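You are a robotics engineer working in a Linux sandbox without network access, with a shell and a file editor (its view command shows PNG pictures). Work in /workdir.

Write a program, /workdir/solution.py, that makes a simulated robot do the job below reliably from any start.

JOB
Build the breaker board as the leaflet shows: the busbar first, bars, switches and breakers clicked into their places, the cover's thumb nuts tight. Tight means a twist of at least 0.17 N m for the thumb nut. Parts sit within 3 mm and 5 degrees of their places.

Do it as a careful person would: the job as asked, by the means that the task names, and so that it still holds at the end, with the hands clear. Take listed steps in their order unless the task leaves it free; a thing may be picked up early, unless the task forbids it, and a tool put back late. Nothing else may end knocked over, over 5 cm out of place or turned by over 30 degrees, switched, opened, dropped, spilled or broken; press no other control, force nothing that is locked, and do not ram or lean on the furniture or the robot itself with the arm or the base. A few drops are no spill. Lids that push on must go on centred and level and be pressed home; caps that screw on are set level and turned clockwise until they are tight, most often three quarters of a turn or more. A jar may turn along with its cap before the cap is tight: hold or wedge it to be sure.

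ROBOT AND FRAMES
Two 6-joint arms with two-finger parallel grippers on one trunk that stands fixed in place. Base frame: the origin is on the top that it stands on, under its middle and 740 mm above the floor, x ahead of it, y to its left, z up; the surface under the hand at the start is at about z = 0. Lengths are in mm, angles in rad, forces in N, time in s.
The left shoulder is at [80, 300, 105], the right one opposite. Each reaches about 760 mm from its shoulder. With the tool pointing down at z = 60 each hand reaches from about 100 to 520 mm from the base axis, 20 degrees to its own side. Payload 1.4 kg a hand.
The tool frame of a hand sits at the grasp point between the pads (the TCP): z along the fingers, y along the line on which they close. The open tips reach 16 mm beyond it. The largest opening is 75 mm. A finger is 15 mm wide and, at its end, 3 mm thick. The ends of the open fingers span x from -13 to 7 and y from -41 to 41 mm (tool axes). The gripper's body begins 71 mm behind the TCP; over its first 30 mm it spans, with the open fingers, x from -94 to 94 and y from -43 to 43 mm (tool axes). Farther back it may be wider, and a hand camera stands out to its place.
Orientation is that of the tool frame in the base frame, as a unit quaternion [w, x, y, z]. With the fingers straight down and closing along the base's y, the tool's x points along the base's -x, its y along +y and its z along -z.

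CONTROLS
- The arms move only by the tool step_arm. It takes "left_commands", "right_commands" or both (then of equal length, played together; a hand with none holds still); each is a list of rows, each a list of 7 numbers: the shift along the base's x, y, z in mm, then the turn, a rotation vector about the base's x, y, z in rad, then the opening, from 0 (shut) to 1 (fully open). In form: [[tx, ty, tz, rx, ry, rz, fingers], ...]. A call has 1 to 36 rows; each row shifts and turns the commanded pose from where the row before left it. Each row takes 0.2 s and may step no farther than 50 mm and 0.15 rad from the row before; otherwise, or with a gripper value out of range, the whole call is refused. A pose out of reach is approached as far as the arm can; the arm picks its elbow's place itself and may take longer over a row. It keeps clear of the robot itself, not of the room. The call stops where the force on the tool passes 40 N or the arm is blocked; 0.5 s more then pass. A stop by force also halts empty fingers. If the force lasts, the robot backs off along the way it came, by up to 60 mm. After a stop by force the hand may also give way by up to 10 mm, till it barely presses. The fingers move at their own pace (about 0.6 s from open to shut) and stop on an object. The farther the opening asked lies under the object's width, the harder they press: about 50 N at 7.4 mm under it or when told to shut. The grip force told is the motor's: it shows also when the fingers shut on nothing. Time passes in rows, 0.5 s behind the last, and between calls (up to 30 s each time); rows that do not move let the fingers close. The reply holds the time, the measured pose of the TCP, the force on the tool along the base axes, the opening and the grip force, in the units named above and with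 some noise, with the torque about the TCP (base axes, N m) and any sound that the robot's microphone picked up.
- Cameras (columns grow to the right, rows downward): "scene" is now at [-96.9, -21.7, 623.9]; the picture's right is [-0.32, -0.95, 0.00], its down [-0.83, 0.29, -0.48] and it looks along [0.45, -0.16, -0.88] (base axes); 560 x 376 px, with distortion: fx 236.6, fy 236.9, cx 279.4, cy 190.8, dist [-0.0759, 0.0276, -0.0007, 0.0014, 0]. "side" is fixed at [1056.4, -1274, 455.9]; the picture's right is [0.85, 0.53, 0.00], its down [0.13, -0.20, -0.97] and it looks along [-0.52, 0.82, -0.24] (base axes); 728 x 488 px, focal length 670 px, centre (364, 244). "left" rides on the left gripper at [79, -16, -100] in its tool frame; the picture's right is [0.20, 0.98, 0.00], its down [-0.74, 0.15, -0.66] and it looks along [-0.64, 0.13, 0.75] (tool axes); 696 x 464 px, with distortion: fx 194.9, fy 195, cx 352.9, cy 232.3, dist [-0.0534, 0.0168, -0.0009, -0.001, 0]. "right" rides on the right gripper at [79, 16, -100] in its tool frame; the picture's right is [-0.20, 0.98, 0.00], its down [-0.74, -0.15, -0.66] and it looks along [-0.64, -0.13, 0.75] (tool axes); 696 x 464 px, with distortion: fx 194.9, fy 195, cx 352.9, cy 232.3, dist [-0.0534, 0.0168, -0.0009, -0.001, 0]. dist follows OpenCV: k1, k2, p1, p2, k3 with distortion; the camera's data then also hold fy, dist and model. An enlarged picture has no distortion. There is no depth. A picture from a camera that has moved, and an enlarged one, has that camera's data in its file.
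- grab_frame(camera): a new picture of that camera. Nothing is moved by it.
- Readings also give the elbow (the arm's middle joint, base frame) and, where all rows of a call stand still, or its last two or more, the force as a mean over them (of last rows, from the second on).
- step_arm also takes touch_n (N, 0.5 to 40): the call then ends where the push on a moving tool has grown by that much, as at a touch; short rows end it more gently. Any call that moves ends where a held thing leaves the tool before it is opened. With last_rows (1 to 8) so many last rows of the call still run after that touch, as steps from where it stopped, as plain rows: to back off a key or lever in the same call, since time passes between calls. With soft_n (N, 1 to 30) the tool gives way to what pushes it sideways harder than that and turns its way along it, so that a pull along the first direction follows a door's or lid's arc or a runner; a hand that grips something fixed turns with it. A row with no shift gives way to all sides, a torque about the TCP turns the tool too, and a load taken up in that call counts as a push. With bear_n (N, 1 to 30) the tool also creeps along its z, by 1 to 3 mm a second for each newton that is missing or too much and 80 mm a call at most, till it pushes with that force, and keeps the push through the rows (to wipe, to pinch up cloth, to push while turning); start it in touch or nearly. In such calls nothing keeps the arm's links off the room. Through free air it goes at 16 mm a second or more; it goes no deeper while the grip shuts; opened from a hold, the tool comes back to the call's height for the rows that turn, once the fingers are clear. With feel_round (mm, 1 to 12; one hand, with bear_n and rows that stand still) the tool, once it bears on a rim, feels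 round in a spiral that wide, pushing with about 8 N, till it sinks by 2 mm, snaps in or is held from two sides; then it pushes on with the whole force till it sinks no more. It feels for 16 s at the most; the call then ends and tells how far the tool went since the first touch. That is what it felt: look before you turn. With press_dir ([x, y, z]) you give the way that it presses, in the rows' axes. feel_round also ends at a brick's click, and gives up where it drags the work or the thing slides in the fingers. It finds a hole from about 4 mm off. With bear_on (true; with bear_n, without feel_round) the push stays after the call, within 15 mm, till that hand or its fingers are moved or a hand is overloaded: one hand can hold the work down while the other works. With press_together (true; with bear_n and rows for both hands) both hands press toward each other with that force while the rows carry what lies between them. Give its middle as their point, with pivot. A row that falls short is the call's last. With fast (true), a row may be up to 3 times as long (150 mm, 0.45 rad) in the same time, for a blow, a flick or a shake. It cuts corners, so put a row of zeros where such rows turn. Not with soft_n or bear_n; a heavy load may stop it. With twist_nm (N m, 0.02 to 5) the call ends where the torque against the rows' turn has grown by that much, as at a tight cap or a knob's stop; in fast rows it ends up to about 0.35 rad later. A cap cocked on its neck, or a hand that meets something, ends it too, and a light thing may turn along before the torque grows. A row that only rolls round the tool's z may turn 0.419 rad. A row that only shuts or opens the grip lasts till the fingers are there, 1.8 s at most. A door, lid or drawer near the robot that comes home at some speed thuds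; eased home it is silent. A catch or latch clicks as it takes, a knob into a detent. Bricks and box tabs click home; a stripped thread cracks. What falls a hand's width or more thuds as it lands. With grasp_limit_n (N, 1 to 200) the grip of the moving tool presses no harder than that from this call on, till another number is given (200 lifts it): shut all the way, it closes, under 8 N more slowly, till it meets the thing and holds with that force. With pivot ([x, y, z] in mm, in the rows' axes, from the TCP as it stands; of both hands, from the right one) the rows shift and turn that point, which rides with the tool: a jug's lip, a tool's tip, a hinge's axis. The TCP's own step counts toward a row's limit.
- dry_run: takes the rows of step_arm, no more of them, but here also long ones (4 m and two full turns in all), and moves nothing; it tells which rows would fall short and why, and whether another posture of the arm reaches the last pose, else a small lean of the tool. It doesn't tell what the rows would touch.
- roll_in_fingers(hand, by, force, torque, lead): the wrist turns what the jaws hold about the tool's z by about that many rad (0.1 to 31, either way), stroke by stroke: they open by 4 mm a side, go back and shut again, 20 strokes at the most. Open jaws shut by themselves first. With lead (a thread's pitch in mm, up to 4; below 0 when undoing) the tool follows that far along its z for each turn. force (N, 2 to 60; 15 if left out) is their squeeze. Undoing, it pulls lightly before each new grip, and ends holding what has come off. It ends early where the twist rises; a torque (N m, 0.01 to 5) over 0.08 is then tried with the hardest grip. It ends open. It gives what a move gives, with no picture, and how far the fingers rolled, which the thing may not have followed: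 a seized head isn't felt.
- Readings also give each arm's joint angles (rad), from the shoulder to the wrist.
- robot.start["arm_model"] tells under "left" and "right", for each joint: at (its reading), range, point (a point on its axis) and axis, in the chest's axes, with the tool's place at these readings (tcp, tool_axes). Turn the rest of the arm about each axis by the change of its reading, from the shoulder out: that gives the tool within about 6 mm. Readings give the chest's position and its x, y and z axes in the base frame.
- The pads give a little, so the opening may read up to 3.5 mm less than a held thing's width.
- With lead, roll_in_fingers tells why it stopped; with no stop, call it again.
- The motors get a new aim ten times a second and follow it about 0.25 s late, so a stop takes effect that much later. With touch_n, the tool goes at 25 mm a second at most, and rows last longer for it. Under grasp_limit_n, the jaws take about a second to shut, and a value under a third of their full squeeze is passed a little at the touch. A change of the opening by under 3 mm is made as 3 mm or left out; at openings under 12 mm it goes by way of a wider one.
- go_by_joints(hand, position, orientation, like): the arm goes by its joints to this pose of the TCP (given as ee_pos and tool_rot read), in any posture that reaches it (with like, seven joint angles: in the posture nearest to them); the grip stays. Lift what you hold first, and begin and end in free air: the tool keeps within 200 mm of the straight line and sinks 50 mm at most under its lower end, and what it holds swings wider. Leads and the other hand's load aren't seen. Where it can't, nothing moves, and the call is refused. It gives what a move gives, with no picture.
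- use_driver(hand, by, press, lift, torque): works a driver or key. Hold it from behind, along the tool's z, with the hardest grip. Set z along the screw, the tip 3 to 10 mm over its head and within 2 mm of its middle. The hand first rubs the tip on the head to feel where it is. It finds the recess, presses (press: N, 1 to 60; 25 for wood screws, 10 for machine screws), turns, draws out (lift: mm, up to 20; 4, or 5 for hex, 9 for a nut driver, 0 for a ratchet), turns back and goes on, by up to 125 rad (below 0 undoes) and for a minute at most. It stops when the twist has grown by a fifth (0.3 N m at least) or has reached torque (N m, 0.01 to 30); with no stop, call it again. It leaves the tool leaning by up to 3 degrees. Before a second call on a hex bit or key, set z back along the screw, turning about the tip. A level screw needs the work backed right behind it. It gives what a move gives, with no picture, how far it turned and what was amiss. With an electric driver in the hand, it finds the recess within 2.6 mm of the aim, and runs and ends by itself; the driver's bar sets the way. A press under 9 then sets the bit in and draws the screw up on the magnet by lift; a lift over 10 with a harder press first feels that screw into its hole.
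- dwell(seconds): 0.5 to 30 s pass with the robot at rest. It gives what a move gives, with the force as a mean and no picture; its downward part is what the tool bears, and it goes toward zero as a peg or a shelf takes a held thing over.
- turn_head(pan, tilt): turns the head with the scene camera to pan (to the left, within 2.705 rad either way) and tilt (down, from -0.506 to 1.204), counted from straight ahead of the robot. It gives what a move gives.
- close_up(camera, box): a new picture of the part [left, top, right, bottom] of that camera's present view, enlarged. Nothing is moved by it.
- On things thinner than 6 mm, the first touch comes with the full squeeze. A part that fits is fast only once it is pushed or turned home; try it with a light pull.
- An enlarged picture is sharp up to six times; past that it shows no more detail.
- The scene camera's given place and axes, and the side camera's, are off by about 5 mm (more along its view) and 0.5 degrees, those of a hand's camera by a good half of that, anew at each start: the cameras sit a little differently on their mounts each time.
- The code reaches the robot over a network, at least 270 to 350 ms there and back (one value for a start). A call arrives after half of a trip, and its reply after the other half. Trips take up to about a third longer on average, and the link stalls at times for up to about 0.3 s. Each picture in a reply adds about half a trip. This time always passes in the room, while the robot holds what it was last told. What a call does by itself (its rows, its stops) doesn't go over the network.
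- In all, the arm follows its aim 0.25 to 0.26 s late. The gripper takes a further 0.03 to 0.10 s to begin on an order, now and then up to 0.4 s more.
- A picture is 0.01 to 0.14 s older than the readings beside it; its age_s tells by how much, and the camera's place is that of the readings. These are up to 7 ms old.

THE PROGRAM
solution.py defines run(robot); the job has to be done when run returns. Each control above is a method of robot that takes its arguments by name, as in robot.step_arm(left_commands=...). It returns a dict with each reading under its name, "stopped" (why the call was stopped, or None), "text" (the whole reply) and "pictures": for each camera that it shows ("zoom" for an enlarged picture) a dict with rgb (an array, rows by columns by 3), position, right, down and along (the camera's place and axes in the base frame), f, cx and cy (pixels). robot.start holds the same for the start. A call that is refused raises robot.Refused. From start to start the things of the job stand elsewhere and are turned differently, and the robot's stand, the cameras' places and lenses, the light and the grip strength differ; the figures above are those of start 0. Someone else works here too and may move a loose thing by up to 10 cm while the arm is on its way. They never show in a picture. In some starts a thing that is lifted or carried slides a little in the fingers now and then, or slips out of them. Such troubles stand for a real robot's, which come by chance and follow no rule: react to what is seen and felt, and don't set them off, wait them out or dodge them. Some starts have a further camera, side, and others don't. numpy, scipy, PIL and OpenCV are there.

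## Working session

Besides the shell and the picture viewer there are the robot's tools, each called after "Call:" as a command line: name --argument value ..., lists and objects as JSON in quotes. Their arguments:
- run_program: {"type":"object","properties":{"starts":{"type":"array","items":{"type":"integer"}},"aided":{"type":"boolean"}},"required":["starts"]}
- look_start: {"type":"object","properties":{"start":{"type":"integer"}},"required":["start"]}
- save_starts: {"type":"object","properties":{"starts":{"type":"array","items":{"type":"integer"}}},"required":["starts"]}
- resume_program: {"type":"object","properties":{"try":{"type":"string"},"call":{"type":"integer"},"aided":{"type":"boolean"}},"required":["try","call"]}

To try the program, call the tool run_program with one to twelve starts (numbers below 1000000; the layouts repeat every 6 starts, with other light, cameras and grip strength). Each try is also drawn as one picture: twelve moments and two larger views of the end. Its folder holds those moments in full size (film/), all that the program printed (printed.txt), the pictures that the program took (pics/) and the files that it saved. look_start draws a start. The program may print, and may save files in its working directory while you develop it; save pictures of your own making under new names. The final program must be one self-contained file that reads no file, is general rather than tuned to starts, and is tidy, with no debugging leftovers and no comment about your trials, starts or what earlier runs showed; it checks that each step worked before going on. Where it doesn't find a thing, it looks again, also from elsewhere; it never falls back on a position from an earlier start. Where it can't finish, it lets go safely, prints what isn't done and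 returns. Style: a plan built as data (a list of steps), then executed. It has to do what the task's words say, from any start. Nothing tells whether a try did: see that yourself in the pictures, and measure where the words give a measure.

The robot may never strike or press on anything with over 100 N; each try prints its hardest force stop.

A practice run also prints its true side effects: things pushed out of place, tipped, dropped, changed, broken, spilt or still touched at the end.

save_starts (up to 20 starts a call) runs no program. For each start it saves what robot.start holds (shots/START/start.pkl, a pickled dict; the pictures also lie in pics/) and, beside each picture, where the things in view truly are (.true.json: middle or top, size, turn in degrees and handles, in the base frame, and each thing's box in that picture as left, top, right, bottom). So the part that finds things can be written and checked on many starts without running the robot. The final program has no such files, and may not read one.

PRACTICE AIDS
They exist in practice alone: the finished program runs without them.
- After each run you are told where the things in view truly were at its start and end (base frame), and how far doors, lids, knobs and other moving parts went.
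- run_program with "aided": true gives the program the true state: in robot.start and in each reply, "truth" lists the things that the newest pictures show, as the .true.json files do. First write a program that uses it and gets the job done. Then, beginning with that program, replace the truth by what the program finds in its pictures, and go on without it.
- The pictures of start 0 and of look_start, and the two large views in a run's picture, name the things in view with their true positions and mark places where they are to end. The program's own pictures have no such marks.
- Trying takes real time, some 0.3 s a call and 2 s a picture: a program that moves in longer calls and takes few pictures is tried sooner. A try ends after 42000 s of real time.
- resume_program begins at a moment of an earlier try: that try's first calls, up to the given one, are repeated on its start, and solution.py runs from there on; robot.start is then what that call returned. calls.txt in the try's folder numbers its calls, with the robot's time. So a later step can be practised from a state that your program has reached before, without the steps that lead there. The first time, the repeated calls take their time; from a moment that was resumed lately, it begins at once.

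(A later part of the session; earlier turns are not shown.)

```bash
cd /workdir && cat src/h_hand.py src/i_job.py
```

```text
# ---------------------------------------------------------------- taking things and putting them down

def park(world, arm):
    if np.abs(arm.q - arm.home).max() > 0.1:
        travel(world, arm, arm.home)


def go(world, arm, tool):
    """Brings one hand to a pose, with the other one out of its way."""
    for other in world.arms:
        if other is not arm:
            park(world, other)
    travel(world, arm, arm.angles(tool))


def look_round(world):
    """Finds everything anew. For what the head doesn't find, the hands look where it cannot see."""
    world.survey()
    table = world.open_table(5, 8) + 8 * UP
    hidden = table[~in_sight(table, world.head, world.bodies())]
    for _ in range(4):
        if not world.board or not world.missing():
            return
        arm, tool, seen = lookout(world, hidden if len(hidden) > 5 else table)
        go(world, arm, tool)
        view = panorama(world.robot, arm.side, arm.tool() @ arm.mount)
        view.even_out(table[in_sight(table, view.T[:3, 3], world.hiding())])
        world.find_loose(view)
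        hidden = hidden[~seen] if len(hidden) > 5 else table[~seen]


def sight_neighbours(world, arm, view, point, *leave_out):
    for other in world.loose:
        if other not in leave_out and other.shape.distance(apply(inv(other.T), [point]))[0] < 70:
            world.sight(arm, [view], other)


def inspect(world, arm, thing):
    views = arm.snap(*thing.regions(12))
    if thing.on_board:
        sight_board(world, arm, views)
    if not world.sight(arm, views, thing):
        thing.on_board = False
        world.blanks.append(thing.T)
        raise Trouble(f'the {thing.kind.name} is not where it was')
    return views


def take(world, thing, option):
    arm, grasp = option.arm, option.grasp
    thing.T, world.handled = option.start, thing.kind
    tool = lambda back: thing.T @ grasp.T @ shift(0, 0, -back)
    arm.grip = min(FULL_OPENING, grasp.width + (TIGHT_PLAY if thing.on_board else JAW_PLAY))
    go(world, arm, tool(APPROACH) if arm.room(tool(APPROACH)) > 0.01 else arm.lifted(tool(0), 25))
    views = inspect(world, arm, thing)
    one_way = thing.kind.folds == 1 and thing.upright()
    if one_way and way_round(views[0], thing.shape, thing.T, world.hiding(thing)) < -0.15:
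        thing.T = thing.T @ turn(0, 0, math.pi)
        raise Trouble(f'the {thing.kind.name} stands the other way round')
    sight_neighbours(world, arm, views[0], apply(tool(0), (0, 0, FINGERTIP)), thing)
    arm.slide(tool(28))
    arm.settle(tool(28), tolerance(tool(28), tool(28), (5, 2.5, 6), 3), 4)
    inspect(world, arm, thing)
    arm.slide(tool(0), 6)
    there = arm.settle(tool(0), tolerance(tool(0), tool(0), (1.5, 1, 1.2), (1.5, 2, 1.5)))
    log('  at grasp', d6(tool(0), arm.tool()), arm.force)  #DBG
    if not there:
        raise Trouble(f'the fingers do not get round the {thing.kind.name}')
    arm.squeeze(0)
    if not -3.5 < arm.opening - grasp.width < 3:
        raise Trouble(f'the fingers missed the {thing.kind.name}')
    arm.hold(thing, grasp)
    thing.on_board = False


def lift(world, arm):
    thing = arm.held
    arm.rise(25)
    guesses = [thing.T @ turn(arm.grasp.lean, 0, 0)] if arm.grasp.lean else ()
    if not world.sight_held(arm, arm.snap(*thing.regions(8)), 1.5, guesses):
        raise Trouble(f'the {thing.kind.name} does not sit well in the fingers')
    log('  in hand', d6(inv(arm.grasp.T), thing.in_hand), arm.opening)  #DBG
    if height_of(thing.shape, thing.T) < 8 and np.linalg.norm((thing.in_hand @ arm.grasp.T)[:3, 3]) > 14:
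        let_go(arm, JAW_PLAY)
        raise Trouble(f'the {thing.kind.name} has not come up with the fingers')


def let_go(arm, play):
    """Opens the fingers by so much and draws them off the thing."""
    arm.held = None
    arm.squeeze(arm.opening + play)
    back = arm.tool() @ shift(0, 0, -25)
    arm.slide(back if arm.room(back, arm.q) > 0.02 else arm.lifted(arm.tool(), 25, arm.q), 8)


def put_down(world, arm, place):
    thing = arm.held
    tool = lambda height: moved(place, height * UP) @ inv(thing.in_hand)
    try:
        go(world, arm, arm.lifted(tool(0), 28))
    except Trouble:
        world.shun(place[:3, 3])
        raise
    views = arm.snap(*thing.regions(8))
    world.sight_held(arm, views, 1.5)
    sight_neighbours(world, arm, views[0], place[:3, 3], thing)
    arm.slide(tool(6), 6)
    arm.settle(tool(6), tolerance(tool(6), place, 5, 2.5), 4)
    arm.dip(height_of(thing.shape, thing.T) + 3, 2.5)
    log('  put down', d6(place, thing.T), arm.force)  #DBG
    if height_of(thing.shape, thing.T) > 9:
        world.shun(place[:3, 3])
        raise Trouble(f'something is in the way under the {thing.kind.name}')
    thing.rest_at(thing.kind.levelled(thing.T), 3, 2)
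    arm.relax()
    let_go(arm, JAW_PLAY)
    inspect(world, arm, thing)
    thing.rest_at(thing.kind.levelled(thing.T), 4, 1.5)


# ---------------------------------------------------------------- putting parts into their places

TRIAL_OFFSETS = [(0, 0), (0, 0), (0, 0.9), (0, -0.9), (0.9, 0), (-0.9, 0),
                 (1.1, 1.1), (-1.1, -1.1), (1.1, -1.1), (-1.1, 1.1)]
NUT_TWIST = 0.32


def sight_board(world, arm, views):
    """Measures where the hand is, by the board and by the cover if that is on."""
    seen = [world.sight(arm, views[:1], thing) for thing in world.fixed if thing.kind.name == 'cover']
    if not any(seen + [world.sight(arm, views, world.board)]):
        arm.spread += FIRST_SPREAD
        raise Trouble('the board is not seen from the hand')


def look(world, arm, slip=0.4):
    """Measures the board and the held part in the same pictures."""
    views = arm.snap(*arm.held.regions(14))
    sight_board(world, arm, views)
    if not (world.sight_held(arm, views, slip) or world.sight_held(arm, views, 4)):
        raise Trouble('the part is not seen in the fingers')


def height_over(seat, thing):
    """How far the higher end of a part is above its seat."""
    return apply(inv(seat) @ thing.T, [(a * thing.shape.high[0], 0, 0) for a in (-1, 1)])[:, 2].max()


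def is_through(thing, seat, gate):
    depth = 3.5 if thing.shape.radius < 25 else min(1.5, gate / 8)
    return height_over(seat, thing) < gate - depth and np.linalg.norm(gap(seat, thing.T)[0][:2]) < 3.5


def back_out(arm, seat, gate):
    arm.slide(moved(arm.tool(), max(5, gate + 5 - height_over(seat, arm.held)) * UP), 6)


def lower_in(world, arm, seat, gates, offset):
    """Takes the held part down through each tight spot, lining it up just above; tells whether it got through."""
    thing = arm.held
    turns = (1.2, min(1.5, 50 / thing.shape.high[0]), min(0.5, 30 / thing.shape.high[0]))
    turns = (2, 2, 20) if thing.kind.folds > 2 else turns
    for gate, bottom in zip(gates, [min(a - 3, b + 3) for a, b in zip(gates, gates[1:])] + [-2]):
        if is_through(thing, seat, gate):
            continue
        if height_over(seat, thing) < gate - 1:
            back_out(arm, seat, gate)
        entry = seat @ shift(*offset, gate)
        for again in (True, False):
            tool = entry @ inv(thing.in_hand)
            arm.line_up(tool, tolerance(tool, entry, (0.4, 0.4, 9), turns), 4 if gate == gates[0] else 2.5)
            log('  lined', d6(seat, thing.T))  #DBG
            if again:
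                look(world, arm)
        arm.dip(height_over(seat, thing) - bottom)
        look(world, arm)
        log('  dipped', d6(seat, thing.T), arm.force)  #DBG
        if not is_through(thing, seat, gate):
            return False
    return True


def press(arm, most):
    """Pushes the held part down harder and harder, till a click is heard."""
    snaps = arm.heard['snap']
    for force in range(10, most + 1, 5):
        arm.press(force)
        log('  press', force, arm.force, arm.torque)  #DBG
        if arm.heard['snap'] > snaps or arm.stopped:
            break
    arm.relax()


def lay(world, arm, seat, force, snaps):
    """Fastens a part that just lies in its place; tells whether it is seen to be all the way down."""
    press(arm, force)
    look(world, arm)
    log('  laid', d6(seat, arm.held.T), height_over(seat, arm.held))  #DBG
    return height_over(seat, arm.held) < min(5, arm.held.shape.high[2] / 6)


def click(world, arm, seat, force, snaps):
    """Fastens a part that has a catch; tells whether one more click than 'snaps' has been heard."""
    if arm.heard['snap'] == snaps:
        press(arm, force)
    else:
        arm.relax()
    return arm.heard['snap'] > snaps


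def leave_on_board(arm, T):
    thing, arm.held = arm.held, None
    thing.T, thing.cov, thing.on_board = T, doubt(1.2, (0.5, 0.5, 0.5 if thing.kind.folds < 3 else 12)), True


def stroke(world, arm, nut, seat, tilt):
    """The joint angles along the longest clockwise turn of the hand round a nut."""
    out = -arm.inward(seat)
    frame = flat_pose(*seat[:2, 3], math.atan2(out[1], out[0]), seat[2, 3])
    hold, others = Grasp((0, 0, 7), NUT_WIDTH, 0, tilt, 0, 0).T, world.bodies(nut)
    halves = [], []
    for way, route in zip((1, -1), halves):
        for angle in np.arange(17) * 0.1 * way:
            tool = frame @ turn(0, 0, angle) @ hold
            q = arm.angles(tool, route[-1] if route else None)
            if arm.chain.room(q) < 0.1 or nearness(palm_shape(arm.side), tool, others, 15) < 15:
                break
            route.append(q)
    return halves[0][:0:-1] + halves[1]


def screw(world, arm, seat, force, snaps):
    """Runs the nut down, stroke by stroke, with a grip so light that it slips before the thread can suffer."""
    nut = arm.held
    press(arm, force)
    strokes = [stroke(world, arm, nut, seat, tilt) for tilt in (0, 10, 20, 30)]
    route = next(s for s in strokes if len(s) >= max(map(len, strokes)) - 2)
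    if len(route) < 5:
        raise Trouble('there is no room to turn the nut')
    leave_on_board(arm, seat @ shift(0, 0, 2))
    place, turned = lambda: int(np.argmin([np.abs(q - arm.q).max() for q in route])), 0.0
    while turned < 7 * math.tau:
        arm.squeeze(NUT_WIDTH + 18)
        arm.play(arm.lead(route[place()::-1]))
        arm.settle(arm.tool(route[0]), np.diag([0.5, 0.5, 0.5, 20, 20, 10]), 3)
        if np.linalg.norm(gap(arm.tool(), arm.tool(route[0]))[0]) > 8:
            raise Trouble('the hand is caught at the nut')
        arm.squeeze(NUT_WIDTH - 3)
        log('  grip', arm.opening, arm.tool()[:3, 3] - seat[:3, 3])  #DBG
        if arm.opening < NUT_WIDTH - 2:
            raise Trouble('the nut is not on its stud')
        arm.play(arm.lead(route[1:]), free=False, twist_nm=0.25)
        turned += 0.1 * max(place(), 3)
        log('  turned', round(turned, 1), arm.force, np.round(100 * arm.torque), arm.tool()[:3, 3] - seat[:3, 3])  #DBG
        if (arm.stopped or arm.torque[2] > 0.2) and arm.twist(NUT_TWIST):
            print(f'A nut is tight at {arm.torque[2]:.2f} N m.')
            arm.relax()
            return True
    raise Trouble('the nut does not get tight')


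def range_error(arm, seat, gate):
    """A small part's distance from the camera is unsure; resting on its gate shows how far off that puts it."""
    eye, part = apply(inv(seat), [(arm.tool() @ arm.mount)[:3, 3], arm.held.T[:3, 3]])
    return np.clip((part - eye)[:2] * (part[2] - gate) / (part - eye)[2], -2, 2)


def bring(world, arm, step, seat):
    over = lambda aside, height: seat @ shift(aside, 0, height) @ inv(arm.held.in_hand)
    go(world, arm, over(2 * step.aside, step.rise))
    look(world, arm, 1.5)
    arm.slide(over(step.aside, step.gates[0] + 7), 6)


def install(world, arm, step, seat):
    thing = arm.held
    snaps, aim = arm.heard['snap'], vec(step.aside / 15, 0)
    for offset in TRIAL_OFFSETS:
        look(world, arm)
        if not lower_in(world, arm, seat, step.gates, aim + offset):
            if thing.shape.radius < 25:
                aim = range_error(arm, seat, step.gates[0])
        elif step.fasten(world, arm, seat, step.force, snaps):
            if arm.held:
                leave_on_board(arm, seat)
            let_go(arm, TIGHT_PLAY)
            return
        back_out(arm, seat, step.gates[-1])
    raise Trouble(f'the {thing.kind.name} does not go in')


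def press_home(world):
    """If a catch has been heard to let go, presses on the clicked parts, the last first, till it has taken again."""
    clicked = [(KINDS[name].pushing, place) for name, place in world.built if KINDS[name].pushing]
    undone = lambda: len(clicked) - sum(arm.heard['snap'] - arm.heard['pop'] for arm in world.arms)
    for pushing, place in reversed(clicked):
        if undone() <= 0:
            break
        tool = world.board.T @ shift(*place) @ pushing.T
        arm = world.handiest(tool)
        arm.grip = pushing.width
        go(world, arm, arm.lifted(tool, 35))
        sight_board(world, arm, arm.snap())
        arm.line_up(tool, tolerance(tool, tool, (1, 1.5, 9), 2), 6)
        arm.dip(9)
        log('  press home', place, d6(tool, arm.tool()))  #DBG
        press(arm, 45)
        arm.rise(35)
    world.arms[0].heard['snap'] += undone()


def check_seat(world, arm, thing, seat):
    views = arm.snap(*thing.regions(14))
    sight_board(world, arm, views)
    if not world.sight(arm, views, thing):
        raise Trouble(f'the {thing.kind.name} is not seen in its place')
    d, w = gap(seat, thing.T)
    w = w[:2] if thing.kind.folds > 2 else w
    log('  seated', thing.kind.name, d6(seat, thing.T))  #DBG
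    if np.linalg.norm(d) > 3 or np.linalg.norm(w) > math.radians(5):
        raise Trouble(f'the {thing.kind.name} does not sit in its place')


# ---------------------------------------------------------------- the job

Step = collections.namedtuple('Step', 'part place rise aside gates fasten force')

# place: on the board. rise, aside: where the part comes from. gates: heights over the place where it gets tight.
# force: how hard it is pressed down at the most, in N.
PLAN = [
    Step('busbar', (0, -36.4, 4), 40, 0, (10,), lay, 25),
    Step('blue neutral bar', (-48, 64, 18), 30, 0, (5.5,), click, 45),
    Step('green earth bar', (48, 64, 18), 30, 0, (5.5,), click, 45),
    Step('black main switch', (-72, 0, 25.5), 32, 5, (4.7,), click, 45),
    Step('orange safety switch', (-36, 0, 25.5), 32, 6, (4.7,), click, 45),
    Step('red breaker', (-9, 0, 25.5), 32, 6, (4.7,), click, 45),
    Step('yellow breaker', (9, 0, 25.5), 32, 6, (4.7,), click, 45),
    Step('yellow breaker', (27, 0, 25.5), 32, 6, (4.7,), click, 45),
    Step('blue breaker', (45, 0, 25.5), 32, 6, (4.7,), click, 45),
    Step('blue breaker', (63, 0, 25.5), 32, 6, (4.7,), click, 45),
    Step('green breaker', (81, 0, 25.5), 32, 4, (16.2, 4.7), click, 45),
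    Step('cover', (0, 0, 12.2), 100, 0, (18.5, 13.4, 9.8), lay, 10),
    Step('thumb nut', (-102, -62, 76.5), 30, 0, (11.5,), screw, 10),
    Step('thumb nut', (102, 62, 76.5), 30, 0, (11.5,), screw, 10),
]
ATTEMPTS = 8
FAILURES = (Trouble, ValueError, RuntimeError, cv2.error)   # the libraries raise these on a picture of no use


def choose(world, step):
    """The part to take next and its move: into its place if that goes well, else to a handier spot."""
    things = [t for t in world.loose if t.kind.name == step.part]
    if not things:
        raise Trouble(f'no {step.part} is in sight')
    approach = world.board.T[:3, :3] @ (2 * step.aside, 0, step.rise)
    options = fittings(world, things[0], world.board.T @ shift(*step.place), approach)
    if not options:
        raise Trouble(f'the place of the {step.part} cannot be reached')
    for thing in things:
        if thing.on_board:
            start = min((thing.T @ twin for twin in thing.kind.twins), key=lambda T: np.abs(T - options[0].end).sum())
            return options[0]._replace(start=start), thing, True
    moves = [(direct_move(world, t, options), t, True) for t in things]
    moves = [m for m in moves if m[0]]
    if not any(move.cost < options[0].cost + 5 or thing.shifted for move, thing, _ in moves):
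        shifts = [(shifting_move(world, t, options[:1]), t, False) for t in things]
        moves += [(move._replace(cost=move.cost + 2), thing, False) for move, thing, _ in shifts if move]
    if moves:
        return min(moves, key=lambda m: m[0].cost)
    move, neighbour = clearing_move(world, things[0])
    if move is None:
        world.mishaps.clear()
        world.blanks.append(things[0].T)
        raise Trouble(f'the {step.part} cannot be grasped')
    return move, neighbour, False


def move_part(world, step):
    """Takes the step's part into its place, or to a spot from where that can be done."""
    move, thing, direct = choose(world, step)
    log('MOVE', thing.kind.name, thing.T[:2, 3], describe(move), 'direct' if direct else move.end[:2, 3])  #DBG
    arm, in_place = move.arm, thing.on_board
    world.mishaps.append((arm.side, move.start @ move.grasp.T))
    take(world, thing, move)
    if not in_place:
        lift(world, arm)
    world.mishaps[-1] = (arm.side, move.end @ move.grasp.T)
    if direct:
        if not in_place:
            bring(world, arm, step, move.end)
        install(world, arm, step, move.end)
        check_seat(world, arm, thing, move.end)
        world.build_in(thing, step.place, thing.kind.name.endswith(('switch', 'breaker')))
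    else:
        thing.shifted = True
        put_down(world, arm, move.end)
    world.mishaps.pop()


def carry_out(world, step):
    checkpoint(step)  #DBG
    for _ in range(10):
        if (step.part, step.place) not in world.built:
            move_part(world, step)
    if (step.part, step.place) not in world.built:
        raise Trouble(f'the {step.part} cannot be brought within reach')
    if step.fasten is click:
        press_home(world)


def withdraw(world):
    """Leaves both hands empty and clear of everything."""
    for arm in world.arms:
        if np.abs(arm.q - arm.home).max() > 0.1:
            if not arm.held:
                arm.squeeze(max(arm.grip, arm.opening + TIGHT_PLAY))
            if arm.tool()[2, 3] < 200:
                arm.rise(25)
        if arm.held:
            move = setting_down(world, arm.held, [Option(0.0, arm, arm.grasp, None, None)])
            if move is None:
                raise Trouble(f'there is no room to put the {arm.held.kind.name} down')
            put_down(world, arm, move.end)
        park(world, arm)


def release(world):
    """The last resort: lowers what a hand still holds till it rests on something, and lets go."""
    for arm in world.arms:
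        if arm.held:
            arm.slide(moved(arm.tool(), -(height_of(arm.held.shape, arm.held.T) + 5) * UP), touch_n=8)
            let_go(arm, JAW_PLAY)


def persist(world, action, *details):
    """Tries an action till it works, starting afresh each time; returns why it doesn't, or None."""
    for attempt in range(ATTEMPTS):
        try:
            if attempt:
                withdraw(world)
                look_round(world)
            return action(world, *details)
        except (*FAILURES, world.robot.Refused) as trouble:
            log('TROUBLE', trouble)  #DBG
            print(f'Setback: {trouble}.')
            reason = trouble
    return reason


def prepare(world):
    """Measures the hands' cameras, finds everything, and has a hand learn from the board how its readings err."""
    if world.elbow_room is None:
        for arm in world.arms:
            world.find_mount(arm)
            park(world, arm)
        look_round(world)
    if not world.board:
        raise Trouble('the board is not in sight')
    tool = world.board.T @ Grasp((0, 0, 110), 0, 0, 6, 0, 0).T
    arm = world.handiest(tool)
    go(world, arm, tool)
    sight_board(world, arm, arm.snap())


def execute(world, plan):
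    """Does the steps in their order; returns why it stopped short, or None."""
    reason = persist(world, prepare)
    for step in plan:
        reason = reason or persist(world, carry_out, step)
    return reason


def run(robot):
    world = World(robot, [step.part for step in PLAN])
    reason = execute(world, PLAN)
    if persist(world, withdraw):
        try:
            release(world)
            withdraw(world)
        except (*FAILURES, robot.Refused) as trouble:
            print(f'The hands are not clear, since {trouble}.')
    if reason:
        print(f'Not done, since {reason}:', ', '.join(step.part for step in PLAN[len(world.built):]))
    else:
        print('The board is built.')
```

```bash
cd /workdir && cat src/dd_find.py src/c_models.py; cat dev.py mk test_fall.py exp/tip.py t6.py
```

```text
# ---------------------------------------------------------------- finding things on the table

def table_grid(low, high, step, z=0.0):
    x, y = np.meshgrid(*(np.arange(a, b, step) for a, b in zip(low, high)))
    return np.stack([x, y, np.full(x.shape, z)], -1)


def best_first(fits):
    return sorted((f for f in fits if f.count >= 20), key=lambda f: -f.score)


def distinct(poses):
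    return [T for k, T in enumerate(poses) if all(np.linalg.norm(gap(T, other)[0]) > 1 for other in poses[:k])]


def rays_over(view, shape, T):
    """Rays spread evenly over the part of a view where a body may show, and the colours found there."""
    eye, middle = view.T[:3, 3], apply(T, shape.middle)
    right = unit(np.cross(middle - eye, view.T[:3, 1]))
    across = np.array([right, unit(np.cross(middle - eye, right))]) * shape.radius
    points = middle + table_grid((-1, -1), (1, 1), 0.025).reshape(-1, 3)[:, :2] @ across
    pixels = view.project(points)
    rays = (points - eye) / np.linalg.norm(points - eye, axis=1, keepdims=True)
    inside = view.inside(pixels)
    return rays[inside], view.sample(pixels[None])[0][inside]


def presence(view, shape, T, others):
    """From 0 to 1, whether enough of a body is in sight, and looks more like it than like the table."""
    rays, found = rays_over(view, shape, T)
    _, colour, _, owner = cast([(shape, T), *others], view.T[:3, 3], rays)
    whole, seen = (cast([(shape, T)], view.T[:3, 3], rays)[3] == 0).sum(), (owner == 0).sum()
    alike = (colour_gap(found, colour) < colour_gap(found, vec(*TABLE))) & (owner == 0)
    return min(1.0, alike.sum() / (0.55 * seen + 3)) * min(1.0, seen / (0.7 * whole + 1))


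def discord(view, shape, poses, others):
    """For each of a body's poses, the share of the picture thereabouts that would look otherwise than it does."""
    eye = view.T[:3, 3]
    points = np.vstack([apply(T, shape.skin[::len(shape.skin) // 500 + 1]) for T in poses])
    points = points[view.inside(view.project(points))]
    if not len(points):
        return np.zeros(len(poses))
    found, rays = view.sample(view.project(points)[None])[0], points - eye
    rays /= np.linalg.norm(rays, axis=1, keepdims=True)
    expected = (cast([(shape, T), *others], eye, rays)[1] for T in poses)
    return vec(*(np.minimum(1, colour_gap(found, colours) / 0.35 ** 2).mean() for colours in expected))


def way_round(view, shape, T, others):
    """Near 1 if a nearly symmetric body looks as it should at the pose T, near -1 if it is turned half round."""
    rays, found = rays_over(view, shape, T)
    this, other = (cast([(shape, P), *others], view.T[:3, 3], rays) for P in (T, T @ turn(0, 0, math.pi)))
    seen = (this[3] == 0) | (other[3] == 0)
    if seen.sum() < 50 or ((this[3] == 0) & (other[3] == 0)).sum() < 0.88 * seen.sum():
        return 0.0
    this, other, found = (np.log(colours[seen] + 25) for colours in (this[1], other[1], found))
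    found -= (this + other) / 2
    found -= np.median(found, axis=0)
    return float(2 * (found * (this - other)).sum() / (((this - other) ** 2).sum() + 1))


def bare_table(view, places):
    """Which places show the table's tint in an evened view, in light or in shade."""
    pixels = view.project(places)
    return (tint_gap(view.sample(pixels), vec(*TABLE)) < 0.13 ** 2) & view.inside(pixels)


def table_outline(view, area):
    """A function that tells how far points lie inside the largest stretch of bare table."""
    places = table_grid(*area, 10)
    _, labels, stats, _ = cv2.connectedComponentsWithStats(cv2.medianBlur(bare_table(view, places).astype(np.uint8), 3))
    sides = ConvexHull(places[labels == 1 + stats[1:, cv2.CC_STAT_AREA].argmax()][:, :2]).equations
    return lambda points: -(points[..., :2] @ sides[:, :2].T + sides[:, 2]).max(-1)


def seeds(view, sign, height, area, others, count):
    """Places at this height over the table where a patch of the sign's colour stands out."""
    step = max(2.0, sign.size / 8)
    places = table_grid(*area, step, height)
    pixels = view.project(places)
    liking = (likeness(view.sample(pixels), sign.colour) * view.inside(pixels)).astype(np.float32)
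    liking *= table_outline(view, area)(places) > 35 - sign.size
    lit = liking > 0.05
    rays = places[lit] - view.T[:3, 3]
    reach = cast(others, view.T[:3, 3], rays / np.linalg.norm(rays, axis=1, keepdims=True))[0]
    liking[lit] *= reach > np.linalg.norm(rays, axis=1) + 12
    inner, outer = (cv2.GaussianBlur(liking, (0, 0), k * sign.size / step, borderType=cv2.BORDER_CONSTANT)
                    for k in (1, 2))
    merit = inner - outer
    peaks = np.flatnonzero((merit == cv2.dilate(merit, np.ones((7, 7)))) & (merit > max(0.15 * merit.max(), 0.005)))
    return places.reshape(-1, 3)[peaks[np.argsort(-merit.flat[peaks])[:count]]]


def spot(view, kind, rest, area, others, count=5):
    """The best fit of the kind, in one of its rests, at each likely place of an evened view; the best first."""
    shape, sign, fits = kind.shape, kind.signs[0 if rest is kind.rests[0] else -1], []
    cov, patch = doubt((30, 30, 0.5), (0.3, 0.3, 8)), apply(rest, sign.middle)
    yaws = np.arange(0, math.tau / (kind.folds if abs(rest[2, 2]) > 0.5 else 1) - 0.1, math.radians(10))
    for seed in seeds(view, sign, patch[2], area, others, count):
        pixel = max(shape.radius / 35, np.linalg.norm(seed - view.T[:3, 3]) / view.focal[0])
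        slide = int(max(8, min(1.2 * sign.size / pixel, 24)))
        near = view.towards(seed, pixel, int(1.6 * shape.radius / pixel) + slide + 10)
        poses = [flat_pose(*seed[:2], yaw) @ shift(-patch[0], -patch[1], 0) @ rest for yaw in yaws]
        rough = [fit_pose([near], shape, T, cov, others, reaches=(5, 3), most=300).T
                 for T in search(near, shape, poses, cov, slide, others, 4)]
        polish = lambda T: fit_pose([view], shape, T, cov, others, reaches=(7, 4, 3), most=500)
        fine = best_first(map(polish, rough))
        if fine and kind.folds == 1:
            both = best_first([fine[0], polish(fine[0].T @ turn(0, 0, math.pi))])
            fine = sorted(both, key=lambda f: -f.score - 0.2 * way_round(view, shape, f.T, others))
        for fit in fine[:1]:
            fit = polish(polish(fit.T).T)
            fit.score *= presence(view, shape, fit.T, others)
            if all(separation(shape, fit.T, *other, 0) > -6 for other in others):
                fits.append(fit)
    inside = table_outline(view, area)
    return best_first(fit for fit in fits if inside(apply(fit.T, shape.skin)).max() > 15)


# ---------------------------------------------------------------- the kit and the robot, in mm

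GREY, DARK, STEEL, SLOT = (170, 170, 165), (85, 85, 90), (135, 135, 130), (60, 60, 60)
WHITE, BLACK, SHADE, MATT = (225, 225, 220), (50, 48, 50), finish((60, 66, 70), 1), finish((42, 43, 47), 1)
BRASS, SCREW = finish((175, 140, 60), 0.35), finish((200, 200, 205), 0.5)
COPPER = finish((228, 120, 50), (0.62, 0.4, 0.25))
PAINT = {'black': BLACK, 'orange': (228, 125, 55), 'red': (200, 55, 55),
         'yellow': (230, 195, 45), 'blue': (50, 100, 195), 'green': (55, 150, 80)}
PITCH, SCREW_PITCH = 18.0, 9.42
POST = vec(102, 62)
FINGERTIP = 16.0
NUT_WIDTH = 24.2


def board_shape():
    """x runs along the rail, y towards the holders of the bars, z up from the table."""
    solids = [box(116, 81, (0, 4.3), GREY), box(94, 17, (28.8, 30.2), STEEL), box(91.7, 14.4, (4, 28.8), GREY, 2)]
    for k in range(10):
        x = (k - 4.5) * PITCH
        solids.append(box((x - 5.45, x + 5.45), 2.45, (30.2, 30.25), SLOT))
    for a in (-1, 1):
        x = a * 48
        solids += [box((a * 116.1, a * 113), 81, (0, 22.1), GREY, 1), box(116, (a * 81, a * 77.9), (0, 22.1), GREY, 1),
                   box((a * 116, a * 138), 11.8, (0, 3), GREY), box((a * 90.7, a * 94.2), 17, (30, 41.7), DARK, 0.6),
                   box((x - 41.4, x + 41.4), (54.5, 73.5), (4, 18), DARK, 0.6),
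                   box((a * 88.7, a * 91.7), (-43.4, -29.4), (4, 14), DARK, 0.6),
                   rod(*a * POST, 5.7, (4, 73), WHITE), rod(*a * POST, 3.1, (73, 87), GREY)]
        for b in (-1, 1):
            solids += [box((a * 70, a * 91.7), (-36.4 + b * 7, -36.4 + b * 4.05), (4, 14), DARK, 0.6),
                       box((x + b * 41.4, x + b * 38.4), (54.5, 73.5), (18, 22), DARK, 0.6)]
            solids += [box((x + b * 12, x + b * 41.4), (64 + c * 9.5, 64 + c * 6.5), (18, 22), DARK, 0.6)
                       for c in (-1, 1)]
    return Shape(solids, 3.0)


def module_shape(colour, slots):
    """A switch or a breaker: a white body with a notch for the rail, a coloured nose and a lever."""
    half = slots * PITCH / 2 - 0.3
    lever = PAINT['red'] if colour == 'black' else BLACK
    return Shape([box(half, 42, (4.4, 46), WHITE, 0.5), box(half, (18.5, 42), (0, 6), WHITE, 0.5),
                  box(half, (-42, -18.5), (0, 6), WHITE, 0.5), box(half - 0.07, 22.4, (46, 66.2), PAINT[colour], 0.5),
                  box(half - 3, (-11.4, -4.7), (66.2, 74.1), lever, 1.4)], 2.0)


def bar_shape(colour):
    screws = [rod(k * SCREW_PITCH, 0, 2.7, (18.6, 19.9), SCREW) for k in range(-3, 4)]
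    base = box(38.1, 6.1, (0, 12.6), finish(PAINT[colour], gloss=1.7), 1)
    return Shape([base, box(34.2, 3.95, (12.6, 18.6), BRASS, 0.3), *screws], 1.5)


def busbar_shape():
    teeth = [box((x - 4, x + 4), 0.8, (14, 19.8), COPPER) for x in (np.arange(10) - 4.5) * PITCH]
    return Shape([box(88, 3.5, (0, 14), finish(PAINT['orange'], gloss=1.7), 1.1), *teeth], 2.0)


def cover_shape():
    solids = [box(39.7, (-54.5, -40.5), (64, 81.5), (105, 105, 105), 1.5)]
    for a in (-1, 1):
        solids += [box(120, (a * 23.25, a * 85), (61, 64), WHITE), box((a * 91.2, a * 120), 85, (61, 64), WHITE),
                   box(120, (a * 82, a * 85), (0.5, 64), WHITE), box((a * 117, a * 120), 85, (0.5, 64), WHITE),
                   box(117, (a * 81.9, a * 82), (0.5, 61), SHADE), box((a * 116.9, a * 117), 82, (0.5, 61), SHADE),
                   rod(*a * POST, 4, (64, 64.05), SLOT)]
    return Shape(solids, 3.0)


def nut_shape():
    """A twelve-sided knob on a collar, with two of its flats across y."""
    angles = (np.arange(12) + 0.5) * math.tau / 12
    ring = lambda radius, z: [(radius * math.cos(a), radius * math.sin(a), z) for a in angles]
    knob = Solid(ring(12.38, 4.4) + ring(12.38, 16.7) + ring(11.4, 17.85), MATT)
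    return Shape([knob, rod(0, 0, 7.9, (0, 4.4), MATT), rod(0, 0, 3.3, (17.85, 17.9), (15, 15, 15))], 1.2)


def leaflet_shape():
    panel = [(x, y + t, z) for x in (-210, 210) for y, z in ((-96, 0), (38, 265)) for t in (0, 3)]
    return Shape([Solid(panel, WHITE), box(210, (-93, 96), (0, 2), GREY)], 8.0)


def stand_shape():
    """The head's pole and the feet of both arms, in the base frame."""
    ring = np.arange(8) * math.tau / 8
    pole = [(x + 22 * math.cos(a), 22 * math.sin(a), z) for x, z in ((0, 60), (-135, 500)) for a in ring]
    solids = [rod(0, 0, 56, (0, 10), GREY), rod(0, 0, 44, (10, 75), BLACK), Solid(pole, BLACK)]
    for y in (-300, 300):
        solids += [rod(60, y, 58, (0, 140), BLACK), box((22, 98), (y - 105, y + 105), (0, 6), BLACK)]
    return Shape(solids, 8.0)


@functools.lru_cache(maxsize=None)
def fingers_shape(opening, spacing=4.0):
    """Both fingers in the tool frame, each by its cross-sections: z, near and far edge, inner and outer face."""
    sections = [(FINGERTIP, 3.9, -4.7, 0, 3.4), (8.4, 5.5, -15.4, 0, 4.2), (-9.4, 5.1, -29.2, 0.2, 7.4),
                (-55, 5.5, -65.3, 3.2, 26.2)]
    solids = []
    for a in (-1, 1):
        rings = [[(x, a * (opening / 2 + y), z)
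                  for x, y in ((near, inner), (near, outer), (far, inner + 0.5 * (z < 12)), (far, inner + 2.6))]
                 for z, near, far, inner, outer in sections]
        solids += [Solid(low + high, (55, 55, 57)) for low, high in zip(rings, rings[1:])]
    return Shape(solids, spacing)


@functools.lru_cache(maxsize=None)
def palm_shape(side):
    """The gripper's body with its camera and the wrist, in the tool frame."""
    y = 16 if side == 'right' else -16
    stalk = [(x, y + b, z + c) for x, z in ((70, -112), (-20, -165)) for b in (-6, 6) for c in (-6, 6)]
    return Shape([box((-94, 7), 48, (-80, -55), BLACK), rod(-44, 0, 32, (-200, -80), BLACK, 8),
                  box((-96, -70), 22, (-120, -80), BLACK), box((62, 96), (y - 17, y + 17), (-118, -84), BLACK),
                  Solid(stalk, BLACK), box((-120, -10), 36, (-275, -135), BLACK)], 6.0)
exec(open('/workdir/src/a_geom.py').read())
import json,pickle,glob
from PIL import Image
from mont import mont
np.set_printoptions(precision=2,suppress=True,linewidth=170)
def load(f):
    f=f[:-4] if f.endswith('.png') else f
    c=json.load(open(f+'.json'))
    for k in('position','right','down','along','dist'):
        if k in c: c[k]=np.array(c[k],float)
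    c['rgb']=np.array(Image.open(f+'.png').convert('RGB')); return c
def pic(run,n): return load(glob.glob(f'/workdir/runs/{run}/pics/{n:03d}_*.png')[0])
def campose(c): return pose(np.array([c['right'],c['down'],c['along']]).T,c['position'])
def back(c,u,z):
    d=c['along']+c['right']*(u[0]-c['cx'])/c['f']+c['down']*(u[1]-c['cy'])/c['f']
    return c['position']+d*(z-c['position'][2])/d[2]
def rectify(c,T,xr,yr,s=4,grid=10):
    X,Y=np.meshgrid(np.arange(xr[0],xr[1],1/s),np.arange(yr[1],yr[0],-1/s))
    P=apply(inv(campose(c))@T,np.stack([X,Y,0*X],-1))
    im=cv2.remap(c['rgb'],(c['f']*P[...,0]/P[...,2]+c['cx']-.5).astype('f4'),(c['f']*P[...,1]/P[...,2]+c['cy']-.5).astype('f4'),cv2.INTER_CUBIC)
    return im
def gridded(im,xr,yr,s=4,grid=10):
    im=im.copy()
    for x in range(-(-xr[0]//grid)*grid,xr[1],grid):
        for y in range(-(-yr[0]//grid)*grid,yr[1],grid):
            cv2.circle(im,(int((x-xr[0])*s),int((yr[1]-y)*s)),1,(255,0,0),-1)
        if x%(2*grid)==0: cv2.putText(im,str(x),(int((x-xr[0])*s)-10,12),0,.4,(255,255,0))
    for y in range(-(-yr[0]//grid)*grid,yr[1],grid):
        if y%(2*grid)==0: cv2.putText(im,str(y),(0,int((yr[1]-y)*s)+4),0,.4,(255,255,0))
    return im
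for f in('b_shape','d_view'): exec(open(f'/workdir/src/{f}.py').read())
def draw(view,items,others=(),k=2):
    im=cv2.resize(view.rgb,None,fx=k,fy=k,interpolation=cv2.INTER_CUBIC)
    for shape,T in items:
        e=Edges(view,shape,T,[o for o in list(items)+list(others) if o[1] is not T],most=3000)
        for u in e.pixels: cv2.circle(im,tuple(((u+.5)*k*16-8).astype(int)),12,(255,0,0),-1,cv2.LINE_AA,4)
    return im
def shot(run,n):
    fs=sorted(glob.glob(f'/workdir/runs/{run}/pics/*.png')); out=[]
    for f in fs:
        k=int(f.split('/')[-1][:3])
        if k==n: out.append(View(load(f)))
        elif k>n and out:
            if 'zoom' not in f: break
            v=View(load(f))
            if np.linalg.norm(v.T[:3,3]-out[0].T[:3,3])<1: v.T=out[0].T; out.append(v)
    return out
def bundle(make,P,free,shots,Ts,spacing=2.037,iters=(7,5,4,4,3),others=None,prior=2.):
    P=dict(P); Ts=list(Ts); n=len(free)
    for reach in iters:
        S=Shape(make(P),spacing); Sd=[Shape(make({**P,k:P[k]+1e-4}),spacing) for k in free]
        A=np.eye(n)/prior**2; b=np.zeros(n); sc=[]
        for i,vs in enumerate(shots):
            oth=others[i] if others else ()
            f=fit_pose(vs,S,Ts[i],doubt(10,5),oth,reaches=(reach,),most=2500); T=Ts[i]=f.T; sc.append(f.score)
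            H=np.zeros((6+n,6+n)); g=np.zeros(6+n)
            for v in vs:
                e=Edges(v,S,T,oth,2500)
                if len(e)<5: continue
                pl,me=e.candidates(reach); sig=np.hypot(.6,.2*e.scale*reach/3)
                like=me*np.exp(-.5*(pl/sig[:,None]/1.5)**2); sh=like/(like.sum(1,keepdims=True)+.1)
                eye=apply(inv(T),v.T[:3,3]); J=e.jacobian(T,T[:3,3])
                Jd=np.stack([(((s.outline(eye)[1][e.index]-e.local)@T[:3,:3].T)*J[:,:3]).sum(1)/1e-4 for s in Sd],1)
                J=np.hstack([J,Jd]); w=e.weight/sig**2*.3
                H+=J.T@(J*(w*sh.sum(1))[:,None]); g+=J.T@(w*(sh*pl).sum(1))
            K=np.linalg.inv(H[:6,:6]+np.linalg.inv(doubt(10,5)))
            A+=H[6:,6:]-H[6:,:6]@K@H[:6,6:]; b+=g[6:]-H[6:,:6]@K@g[:6]
        d=np.linalg.solve(A,b)
        for k,x in zip(free,d): P[k]+=x
    sd=np.sqrt(np.diag(np.linalg.inv(A)))
    print(' '.join(f'{k}={P[k]:.2f}({s:.2f})' for k,s in zip(free,sd))); print('scores',np.array(sc))
    return P,Ts
def plot(series,w=500,h=350,title=''):
    im=np.full((h,w,3),255,np.uint8); X=np.concatenate([s[0] for s in series]);Y=np.concatenate([s[1] for s in series])
    x0,x1,y0,y1=X.min(),X.max()+1e-9,Y.min(),Y.max()+1e-9
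    f=lambda x,y:(int(40+(x-x0)/(x1-x0)*(w-50)),int(h-20-(y-y0)/(y1-y0)*(h-35)))
    for k in range(5):
        x=x0+(x1-x0)*k/4;y=y0+(y1-y0)*k/4
        cv2.line(im,f(x,y0),f(x,y1),(220,)*3);cv2.line(im,f(x0,y),f(x1,y),(220,)*3)
        cv2.putText(im,f'{x:.3g}',(f(x,y0)[0]-15,h-5),0,.35,(0,0,0));cv2.putText(im,f'{y:.3g}',(0,f(x0,y)[1]),0,.35,(0,0,0))
    cv2.putText(im,title,(60,12),0,.45,(0,0,0))
    for s,c in zip(series,[(0,0,255),(255,0,0),(0,160,0),(200,120,0),(160,0,160),(0,160,160)]):
        p=[f(x,y) for x,y in zip(*s)]
        cv2.polylines(im,[np.array(p)],False,c,1)
        for u in p: cv2.circle(im,u,2,c,-1)
    return im
def logged(run):
    """(call number, views, state after the following non-picture call's start) for each hand picture of a Spy run"""
    d=glob.glob(f'/workdir/runs/{run}*')[0]; L=pickle.load(open(d+'/log.pkl','rb')); S=pickle.load(open(d+'/states.pkl','rb'))
    fs=[f for f in sorted(glob.glob(d+'/pics/*.png')) if not f.split('/')[-1].startswith('000')]
    calls=[l for l in L if l[1] in('grab_frame','close_up')]; fs=fs[-len(calls):]; out=[]
    for (n,name,k,r),f in zip(calls,fs):
        if name=='grab_frame': out.append([n,k['camera'],[f]])
        elif out: out[-1][0]=n; out[-1][2].append(f)
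    res=[]
    for n,cam,ff in out:
        if cam in('left','right'):
            st=S[n]; a=st['arms'][cam]; c=Chain.__new__(Chain); c.__dict__.update(a['chainvars']); e=a['errors']
            tool=moved(c.forward(a['q']+e[:6]),e[6:9]+e[9:12],e[12:])
            res.append(dict(n=n,files=ff,cam=tool@a['mount'],tool=tool,opening=a['opening'],held=None if a['heldi'] is None else st['things'][a['heldi']]['name'],T={t['name']:t['T'] for t in st['things']},side=cam))
    return res
def views_of(s): return [View(load(f),s['cam']) for f in s['files']]
for f in('c_models','cc_kinds','dd_find'): exec(open(f'/workdir/src/{f}.py').read())
def pano(s,run='015'):
    fs=sorted(glob.glob(f'/workdir/runs/{run}_start{s}/pics/*zoom.png'))[-9:]; return stitched([load(fs[k]) for k in (4,1,3,5,7,0,2,6,8)])
def truth(s):
    t=[]
    for k in (s%6,s%6+6,s%6+12):
      for f in glob.glob(f'/workdir/shots/{k}/pics/*.true.json'):
        for u in json.load(open(f))['things']:
            if not any(u['centre']==v['centre'] for v in t): t.append(u)
    return t
def ground(v,u,z):
    d=v.T[:3,:3]@np.r_[(np.array(u)-v.centre)/v.focal,1]; return v.T[:3,3]+d*(z-v.T[2,3])/d[2]
def log(*a): print(*a)
def d6(A,B):
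    D=inv(A)@B; return np.r_[D[:3,3],np.degrees(rotvec_of(D[:3,:3]))].round(1)
for f in('e_arm','f_world','g_plan'): exec(open(f'/workdir/src/{f}.py').read())
class Fake:
    def __init__(s,n): s.start=pickle.load(open(f'/workdir/shots/{n}/start.pkl','rb'))
for f in('h_hand','i_job'): exec(open(f'/workdir/src/{f}.py').read())
class Dump:
    def __init__(s,run):
        s.dir=glob.glob(f'/workdir/runs/{run}*')[0]; s.__dict__.update(pickle.load(open(s.dir+'/dump.pkl','rb')))
        s.files=[f for f in sorted(glob.glob(s.dir+'/pics/*.png'),key=lambda f:int(f.split('/')[-1].split('_')[0])) if not f.split('/')[-1].startswith('000_')][-s.pics:]
    def views(s,m): return [View(load(s.files[t-1]),T) for t,T in m['views']]
    def shape(s,name,merged):
        sh=KINDS[name].shape
        return Shape(sh.solids+[x.shifted(p) for n,p in merged for x in KINDS[n].shape.solids],3.0) if name=='board' and merged else sh
    def others(s,m): return [(stand_shape(),np.eye(4))]+[(s.shape(n,m['merged']),T) for n,T in m['others']]+[b for side,o,T in m['arms'] for b in((fingers_shape(round(o)),T),(palm_shape(side),T))]
    def at(s,n): return [m for m in s.matches if m['n']==n]
    def overlay(s,n,which=None,k=1.0):
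        ims=None
        for m in s.at(n):
            vs=s.views(m); T=m['fit'][0] if m['fit'] else m['prior']
            if ims is None: ims={t:cv2.resize(v.rgb,None,fx=k,fy=k,interpolation=cv2.INTER_CUBIC) for (t,_),v in zip(m['views'],vs)}
            for (t,_),v in zip(m['views'],vs):
                if t in ims:
                    for u in Edges(v,s.shape(m['name'],m['merged']),T,s.others(m),2500).pixels: cv2.circle(ims[t],tuple((((u+.5)*k-.5)*16).astype(int)),10,(0,255,255) if m['name']=='board' else (255,0,255),-1,cv2.LINE_AA,4)
        ims=list(ims.values()); return ims if which is None else [ims[i] for i in which]
    def world(s,n):
        class R: start=s.start
        w=World(R,[st.part for st in PLAN]); st=pickle.loads(pickle.dumps(s.states[n])); w.elbow_room=s.elbow_room; w.__dict__.update(st['rest']); things=[]
        for d in st['things']:
            t=Thing(KINDS[d.pop('name')],d['T'],1,1); (w.fixed if d.pop('fixed') else w.loose).append(t); t.__dict__.update(d); things.append(t)
        w.board=next((t for t in w.fixed if t.kind.name=='board'),None); w.board and setattr(w.board,"shape",s.shape("board",st["merged"]))
        for a,d in zip(w.arms,st['arms']):
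            i=d.pop('heldi'); a.__dict__.update(d); a.held=None if i is None else things[i]
        return w
def pano2(run):
    fs=sorted(glob.glob(f'/workdir/runs/{run}*/pics/*zoom.png'),key=lambda f:int(f.split('/')[-1].split('_')[0]))[-9:]; v=stitched([load(f) for f in fs]); v.even_out(TABLE_SAMPLES); return v
def calls(run,a,b,side):
    D=Dump(run)
    for n,name,k,r in D.calls:
        if a<=n<=b and name=='step_arm' and side+'_commands' in k:
            rows=np.array(k[side+'_commands']); odd=[l[:200] for l in r['text'].split('\n') if not l.startswith(('t:','left_','right_','chest','head','right joints','left joints','truth'))]
            print(n,len(rows),rows[:,:3].sum(0).round(0),np.array(r[side+'_ee_pos']).round(0),np.array(r[side+'_joint angles'])[[0,1,3,4,5,6]],np.array(r[side+'_wrist_force']).round(0),r[side+'_width'],*odd)
def pano1(run):
    fs=sorted(glob.glob(f'/workdir/runs/{run}*/pics/*zoom.png'),key=lambda f:int(f.split('/')[-1].split('_')[0]))[2:11]; v=stitched([load(f) for f in fs]); v.even_out(TABLE_SAMPLES); return v
#!/bin/bash
# ./mk [extra files]: dev build.  ./mk final: tidy build
cd /workdir; S="src/a_geom.py src/b_shape.py src/c_models.py src/cc_kinds.py src/d_view.py src/dd_find.py src/e_arm.py src/f_world.py src/g_plan.py src/h_hand.py src/i_job.py"
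if [ "$1" = final ]; then cat $S | grep -v '#DBG' > solution.py; else cat $S exp/harness.py "$@" > solution.py; fi
python3 -m py_compile solution.py
"""kinematic rehearsal of the recovery from a fallen part: python3 test_fall.py first last"""
exec(open('/workdir/dev.py').read())
import sys,time
LOG=[]
def log(*a): LOG.append(' '.join(map(str,a)))
def checkpoint(s): pass
def describe(o):
    G = o.grasp.T; return f'{o.arm.side} cost {o.cost:.1f} tip {apply(G,(0,0,16)).round()} tilt {np.degrees(np.arccos(-G[2,2])):.0f} w {o.grasp.width:.0f}'
FRICTION=FRICTION*0
def play(s,aims,grips=None,rest=1,free=True,**o):
    s.q=np.array(aims[-1]); s.stopped=False; s.force=np.zeros(3); s.lag=np.zeros(6)
    if grips: s.grip=grips[-1]
    s.opening=s.grip if s.grip>0 else CUR[0].width
    if s.held: s.held.T=s.tool()@s.held.in_hand
Arm.play=play; Arm.snap=lambda s,*a,**k:[None,None]; Arm.settle=lambda s,*a,**k:True; Arm.relax=lambda s:None
Arm.dip=lambda s,d,p=0:s.slide(moved(s.tool(),-(d-3)*UP))
World.sight=lambda *a,**k:True; World.sight_held=lambda *a,**k:True
way_round=lambda *a:1
CUR=[None]; _take=take
def take(w,t,o): CUR[0]=o.grasp; _take(w,t,o)
def install(w,arm,step,seat):
    arm.slide(seat@inv(arm.held.in_hand)); leave_on_board(arm,seat); let_go(arm,TIGHT_PLAY)
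look=check_seat=press_home=look_round=lambda *a:None
class R: Refused=KeyError
dumps={}
def case(k):
    rng=np.random.default_rng(k); s=61+k%6+(k%6==5)*0; run=f'040_start{s}'
    if run not in dumps: dumps.clear(); dumps[run]=Dump(run)
    D=dumps[run]; i=int(rng.integers(3,11)); n=int([l for l in open(D.dir+'/log.txt') if f'STEP {i} ' in l][0].split(']')[0][1:])
    w=D.world(n); w.robot=R; w.head=vec(-97,-22,624); w.mishaps=[]; w.blanks=[]
    for a in w.arms: a.q=a.home.copy(); a.lag=np.zeros(6)
    for t in w.loose: t.hemmed_in=False
    t=[t for t in w.loose if t.kind.name==PLAN[i].part]; t=t[int(rng.integers(len(t)))]
    while True:
        rest=t.kind.rests[rng.choice(5,p=[.0,.42,.42,.08,.08])]
        T=flat_pose(*(t.T[:2,3]+rng.normal(0,40,2)),rng.uniform(0,7))@rest
        if nearness(t.shape,T,w.bodies(t),5)>1 and w.elbow_room[int((T[1,3]+650)/10),int((T[0,3]+50)/10)]>20: break
    t.T=T; LOG.clear(); t0=time.time()
    w.loose=[x for x in w.loose if x is t or x.kind is not t.kind or True]
    steps=[j for j in range(i,11) if PLAN[j].part==PLAN[i].part]
    why=None
    for j in steps: why=why or persist(w,carry_out,PLAN[j])
    why=why or persist(w,withdraw)
    tr=[l for l in LOG if l.startswith('TROUBLE')]
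    print(k,'L',s%6,PLAN[i].part[:6],T[:2,3].round(),T[2,:3].round(),'moves',sum(l.startswith('MOVE') for l in LOG),'detours',[l.split()[1:] for l in LOG if 'detour' in l],'low spare',[l.split('spare')[1].split()[0] for l in LOG if 'spare' in l and float(l.split('spare')[1].split()[0])<-3][:4],'FAIL' if why else 'ok',dict(collections.Counter(l[8:] for l in tr)),f'{time.time()-t0:.0f}s',flush=True)
    return w
if __name__=='__main__':
    ks=eval(sys.argv[1])
    for k in sorted(ks,key=lambda k:k%6):
        case(k)
        if len(sys.argv)>2: print('\n'.join(re.sub(r'\s+',' ',l) for l in LOG if not l.startswith(('  at','  in h','  put'))))
MAX_TROUBLES = 30
_lift, TIPPED = lift, set()
RNG = None
def lift(world, arm):
    """practice only: lays some modules over, low above the table, to rehearse standing them up again"""
    global RNG
    RNG = RNG or np.random.default_rng(int(abs(SPY.start['right_ee_pos'][2]) * 1000))
    _lift(world, arm); thing = arm.held; key = len(world.built)
    if thing.kind.name.endswith(('switch', 'breaker')) and key not in TIPPED and abs(arm.grasp.width - 44.8) < .1 and thing.upright():
        TIPPED.add(key)
        if RNG.random() < 0.6:
            T = arm.tool()
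            for sign in RNG.permutation([1, -1]):
                axis = T[:3, 1] * sign * (0.62 if 'switch' in thing.kind.name else 0.45)
                goal = moved(T, (0, 0, 0), axis)
                goal = moved(goal, (12 - height_of(thing.shape, goal @ thing.in_hand)) * UP)
                q = arm.angles(goal, arm.q)
                if arm.chain.room(q) > 0.02 and clearance(world, arm, q) > 9:
                    arm.slide(goal); arm.held = None; arm.squeeze(75); log('TIPPED', thing.kind.name)
                    raise Trouble('practice: laid over')
exec(open('/workdir/dev.py').read())
for name in ('blue neutral bar','busbar','thumb nut'):
    k=KINDS[name]; print(name)
    L=[(i,j,l) for i,r in enumerate(k.rests) for j,l in enumerate(k.landings(r))]
    for g in k.moving:
        s=[(i,j,round(height_of(palm_shape('right'),l@g.T)),round(height_of(fingers_shape(round(g.width)),l@g.T),1)) for i,j,l in L if g.suits(l)]
        plain={i for i,j,*_ in s if j==0}
        if len({i for i,*_ in s})>1 or not plain: print('  tip',apply(g.T,(0,0,16)).round(1),'z',g.T[:3,2].round(2),'x',g.T[:3,0].round(2),'w',g.width,[tuple(map(float,x)) for x in s],'finger gap',round(separation(fingers_shape(g.width+4,1.0),g.T,k.shape,np.eye(4),9),1))
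```

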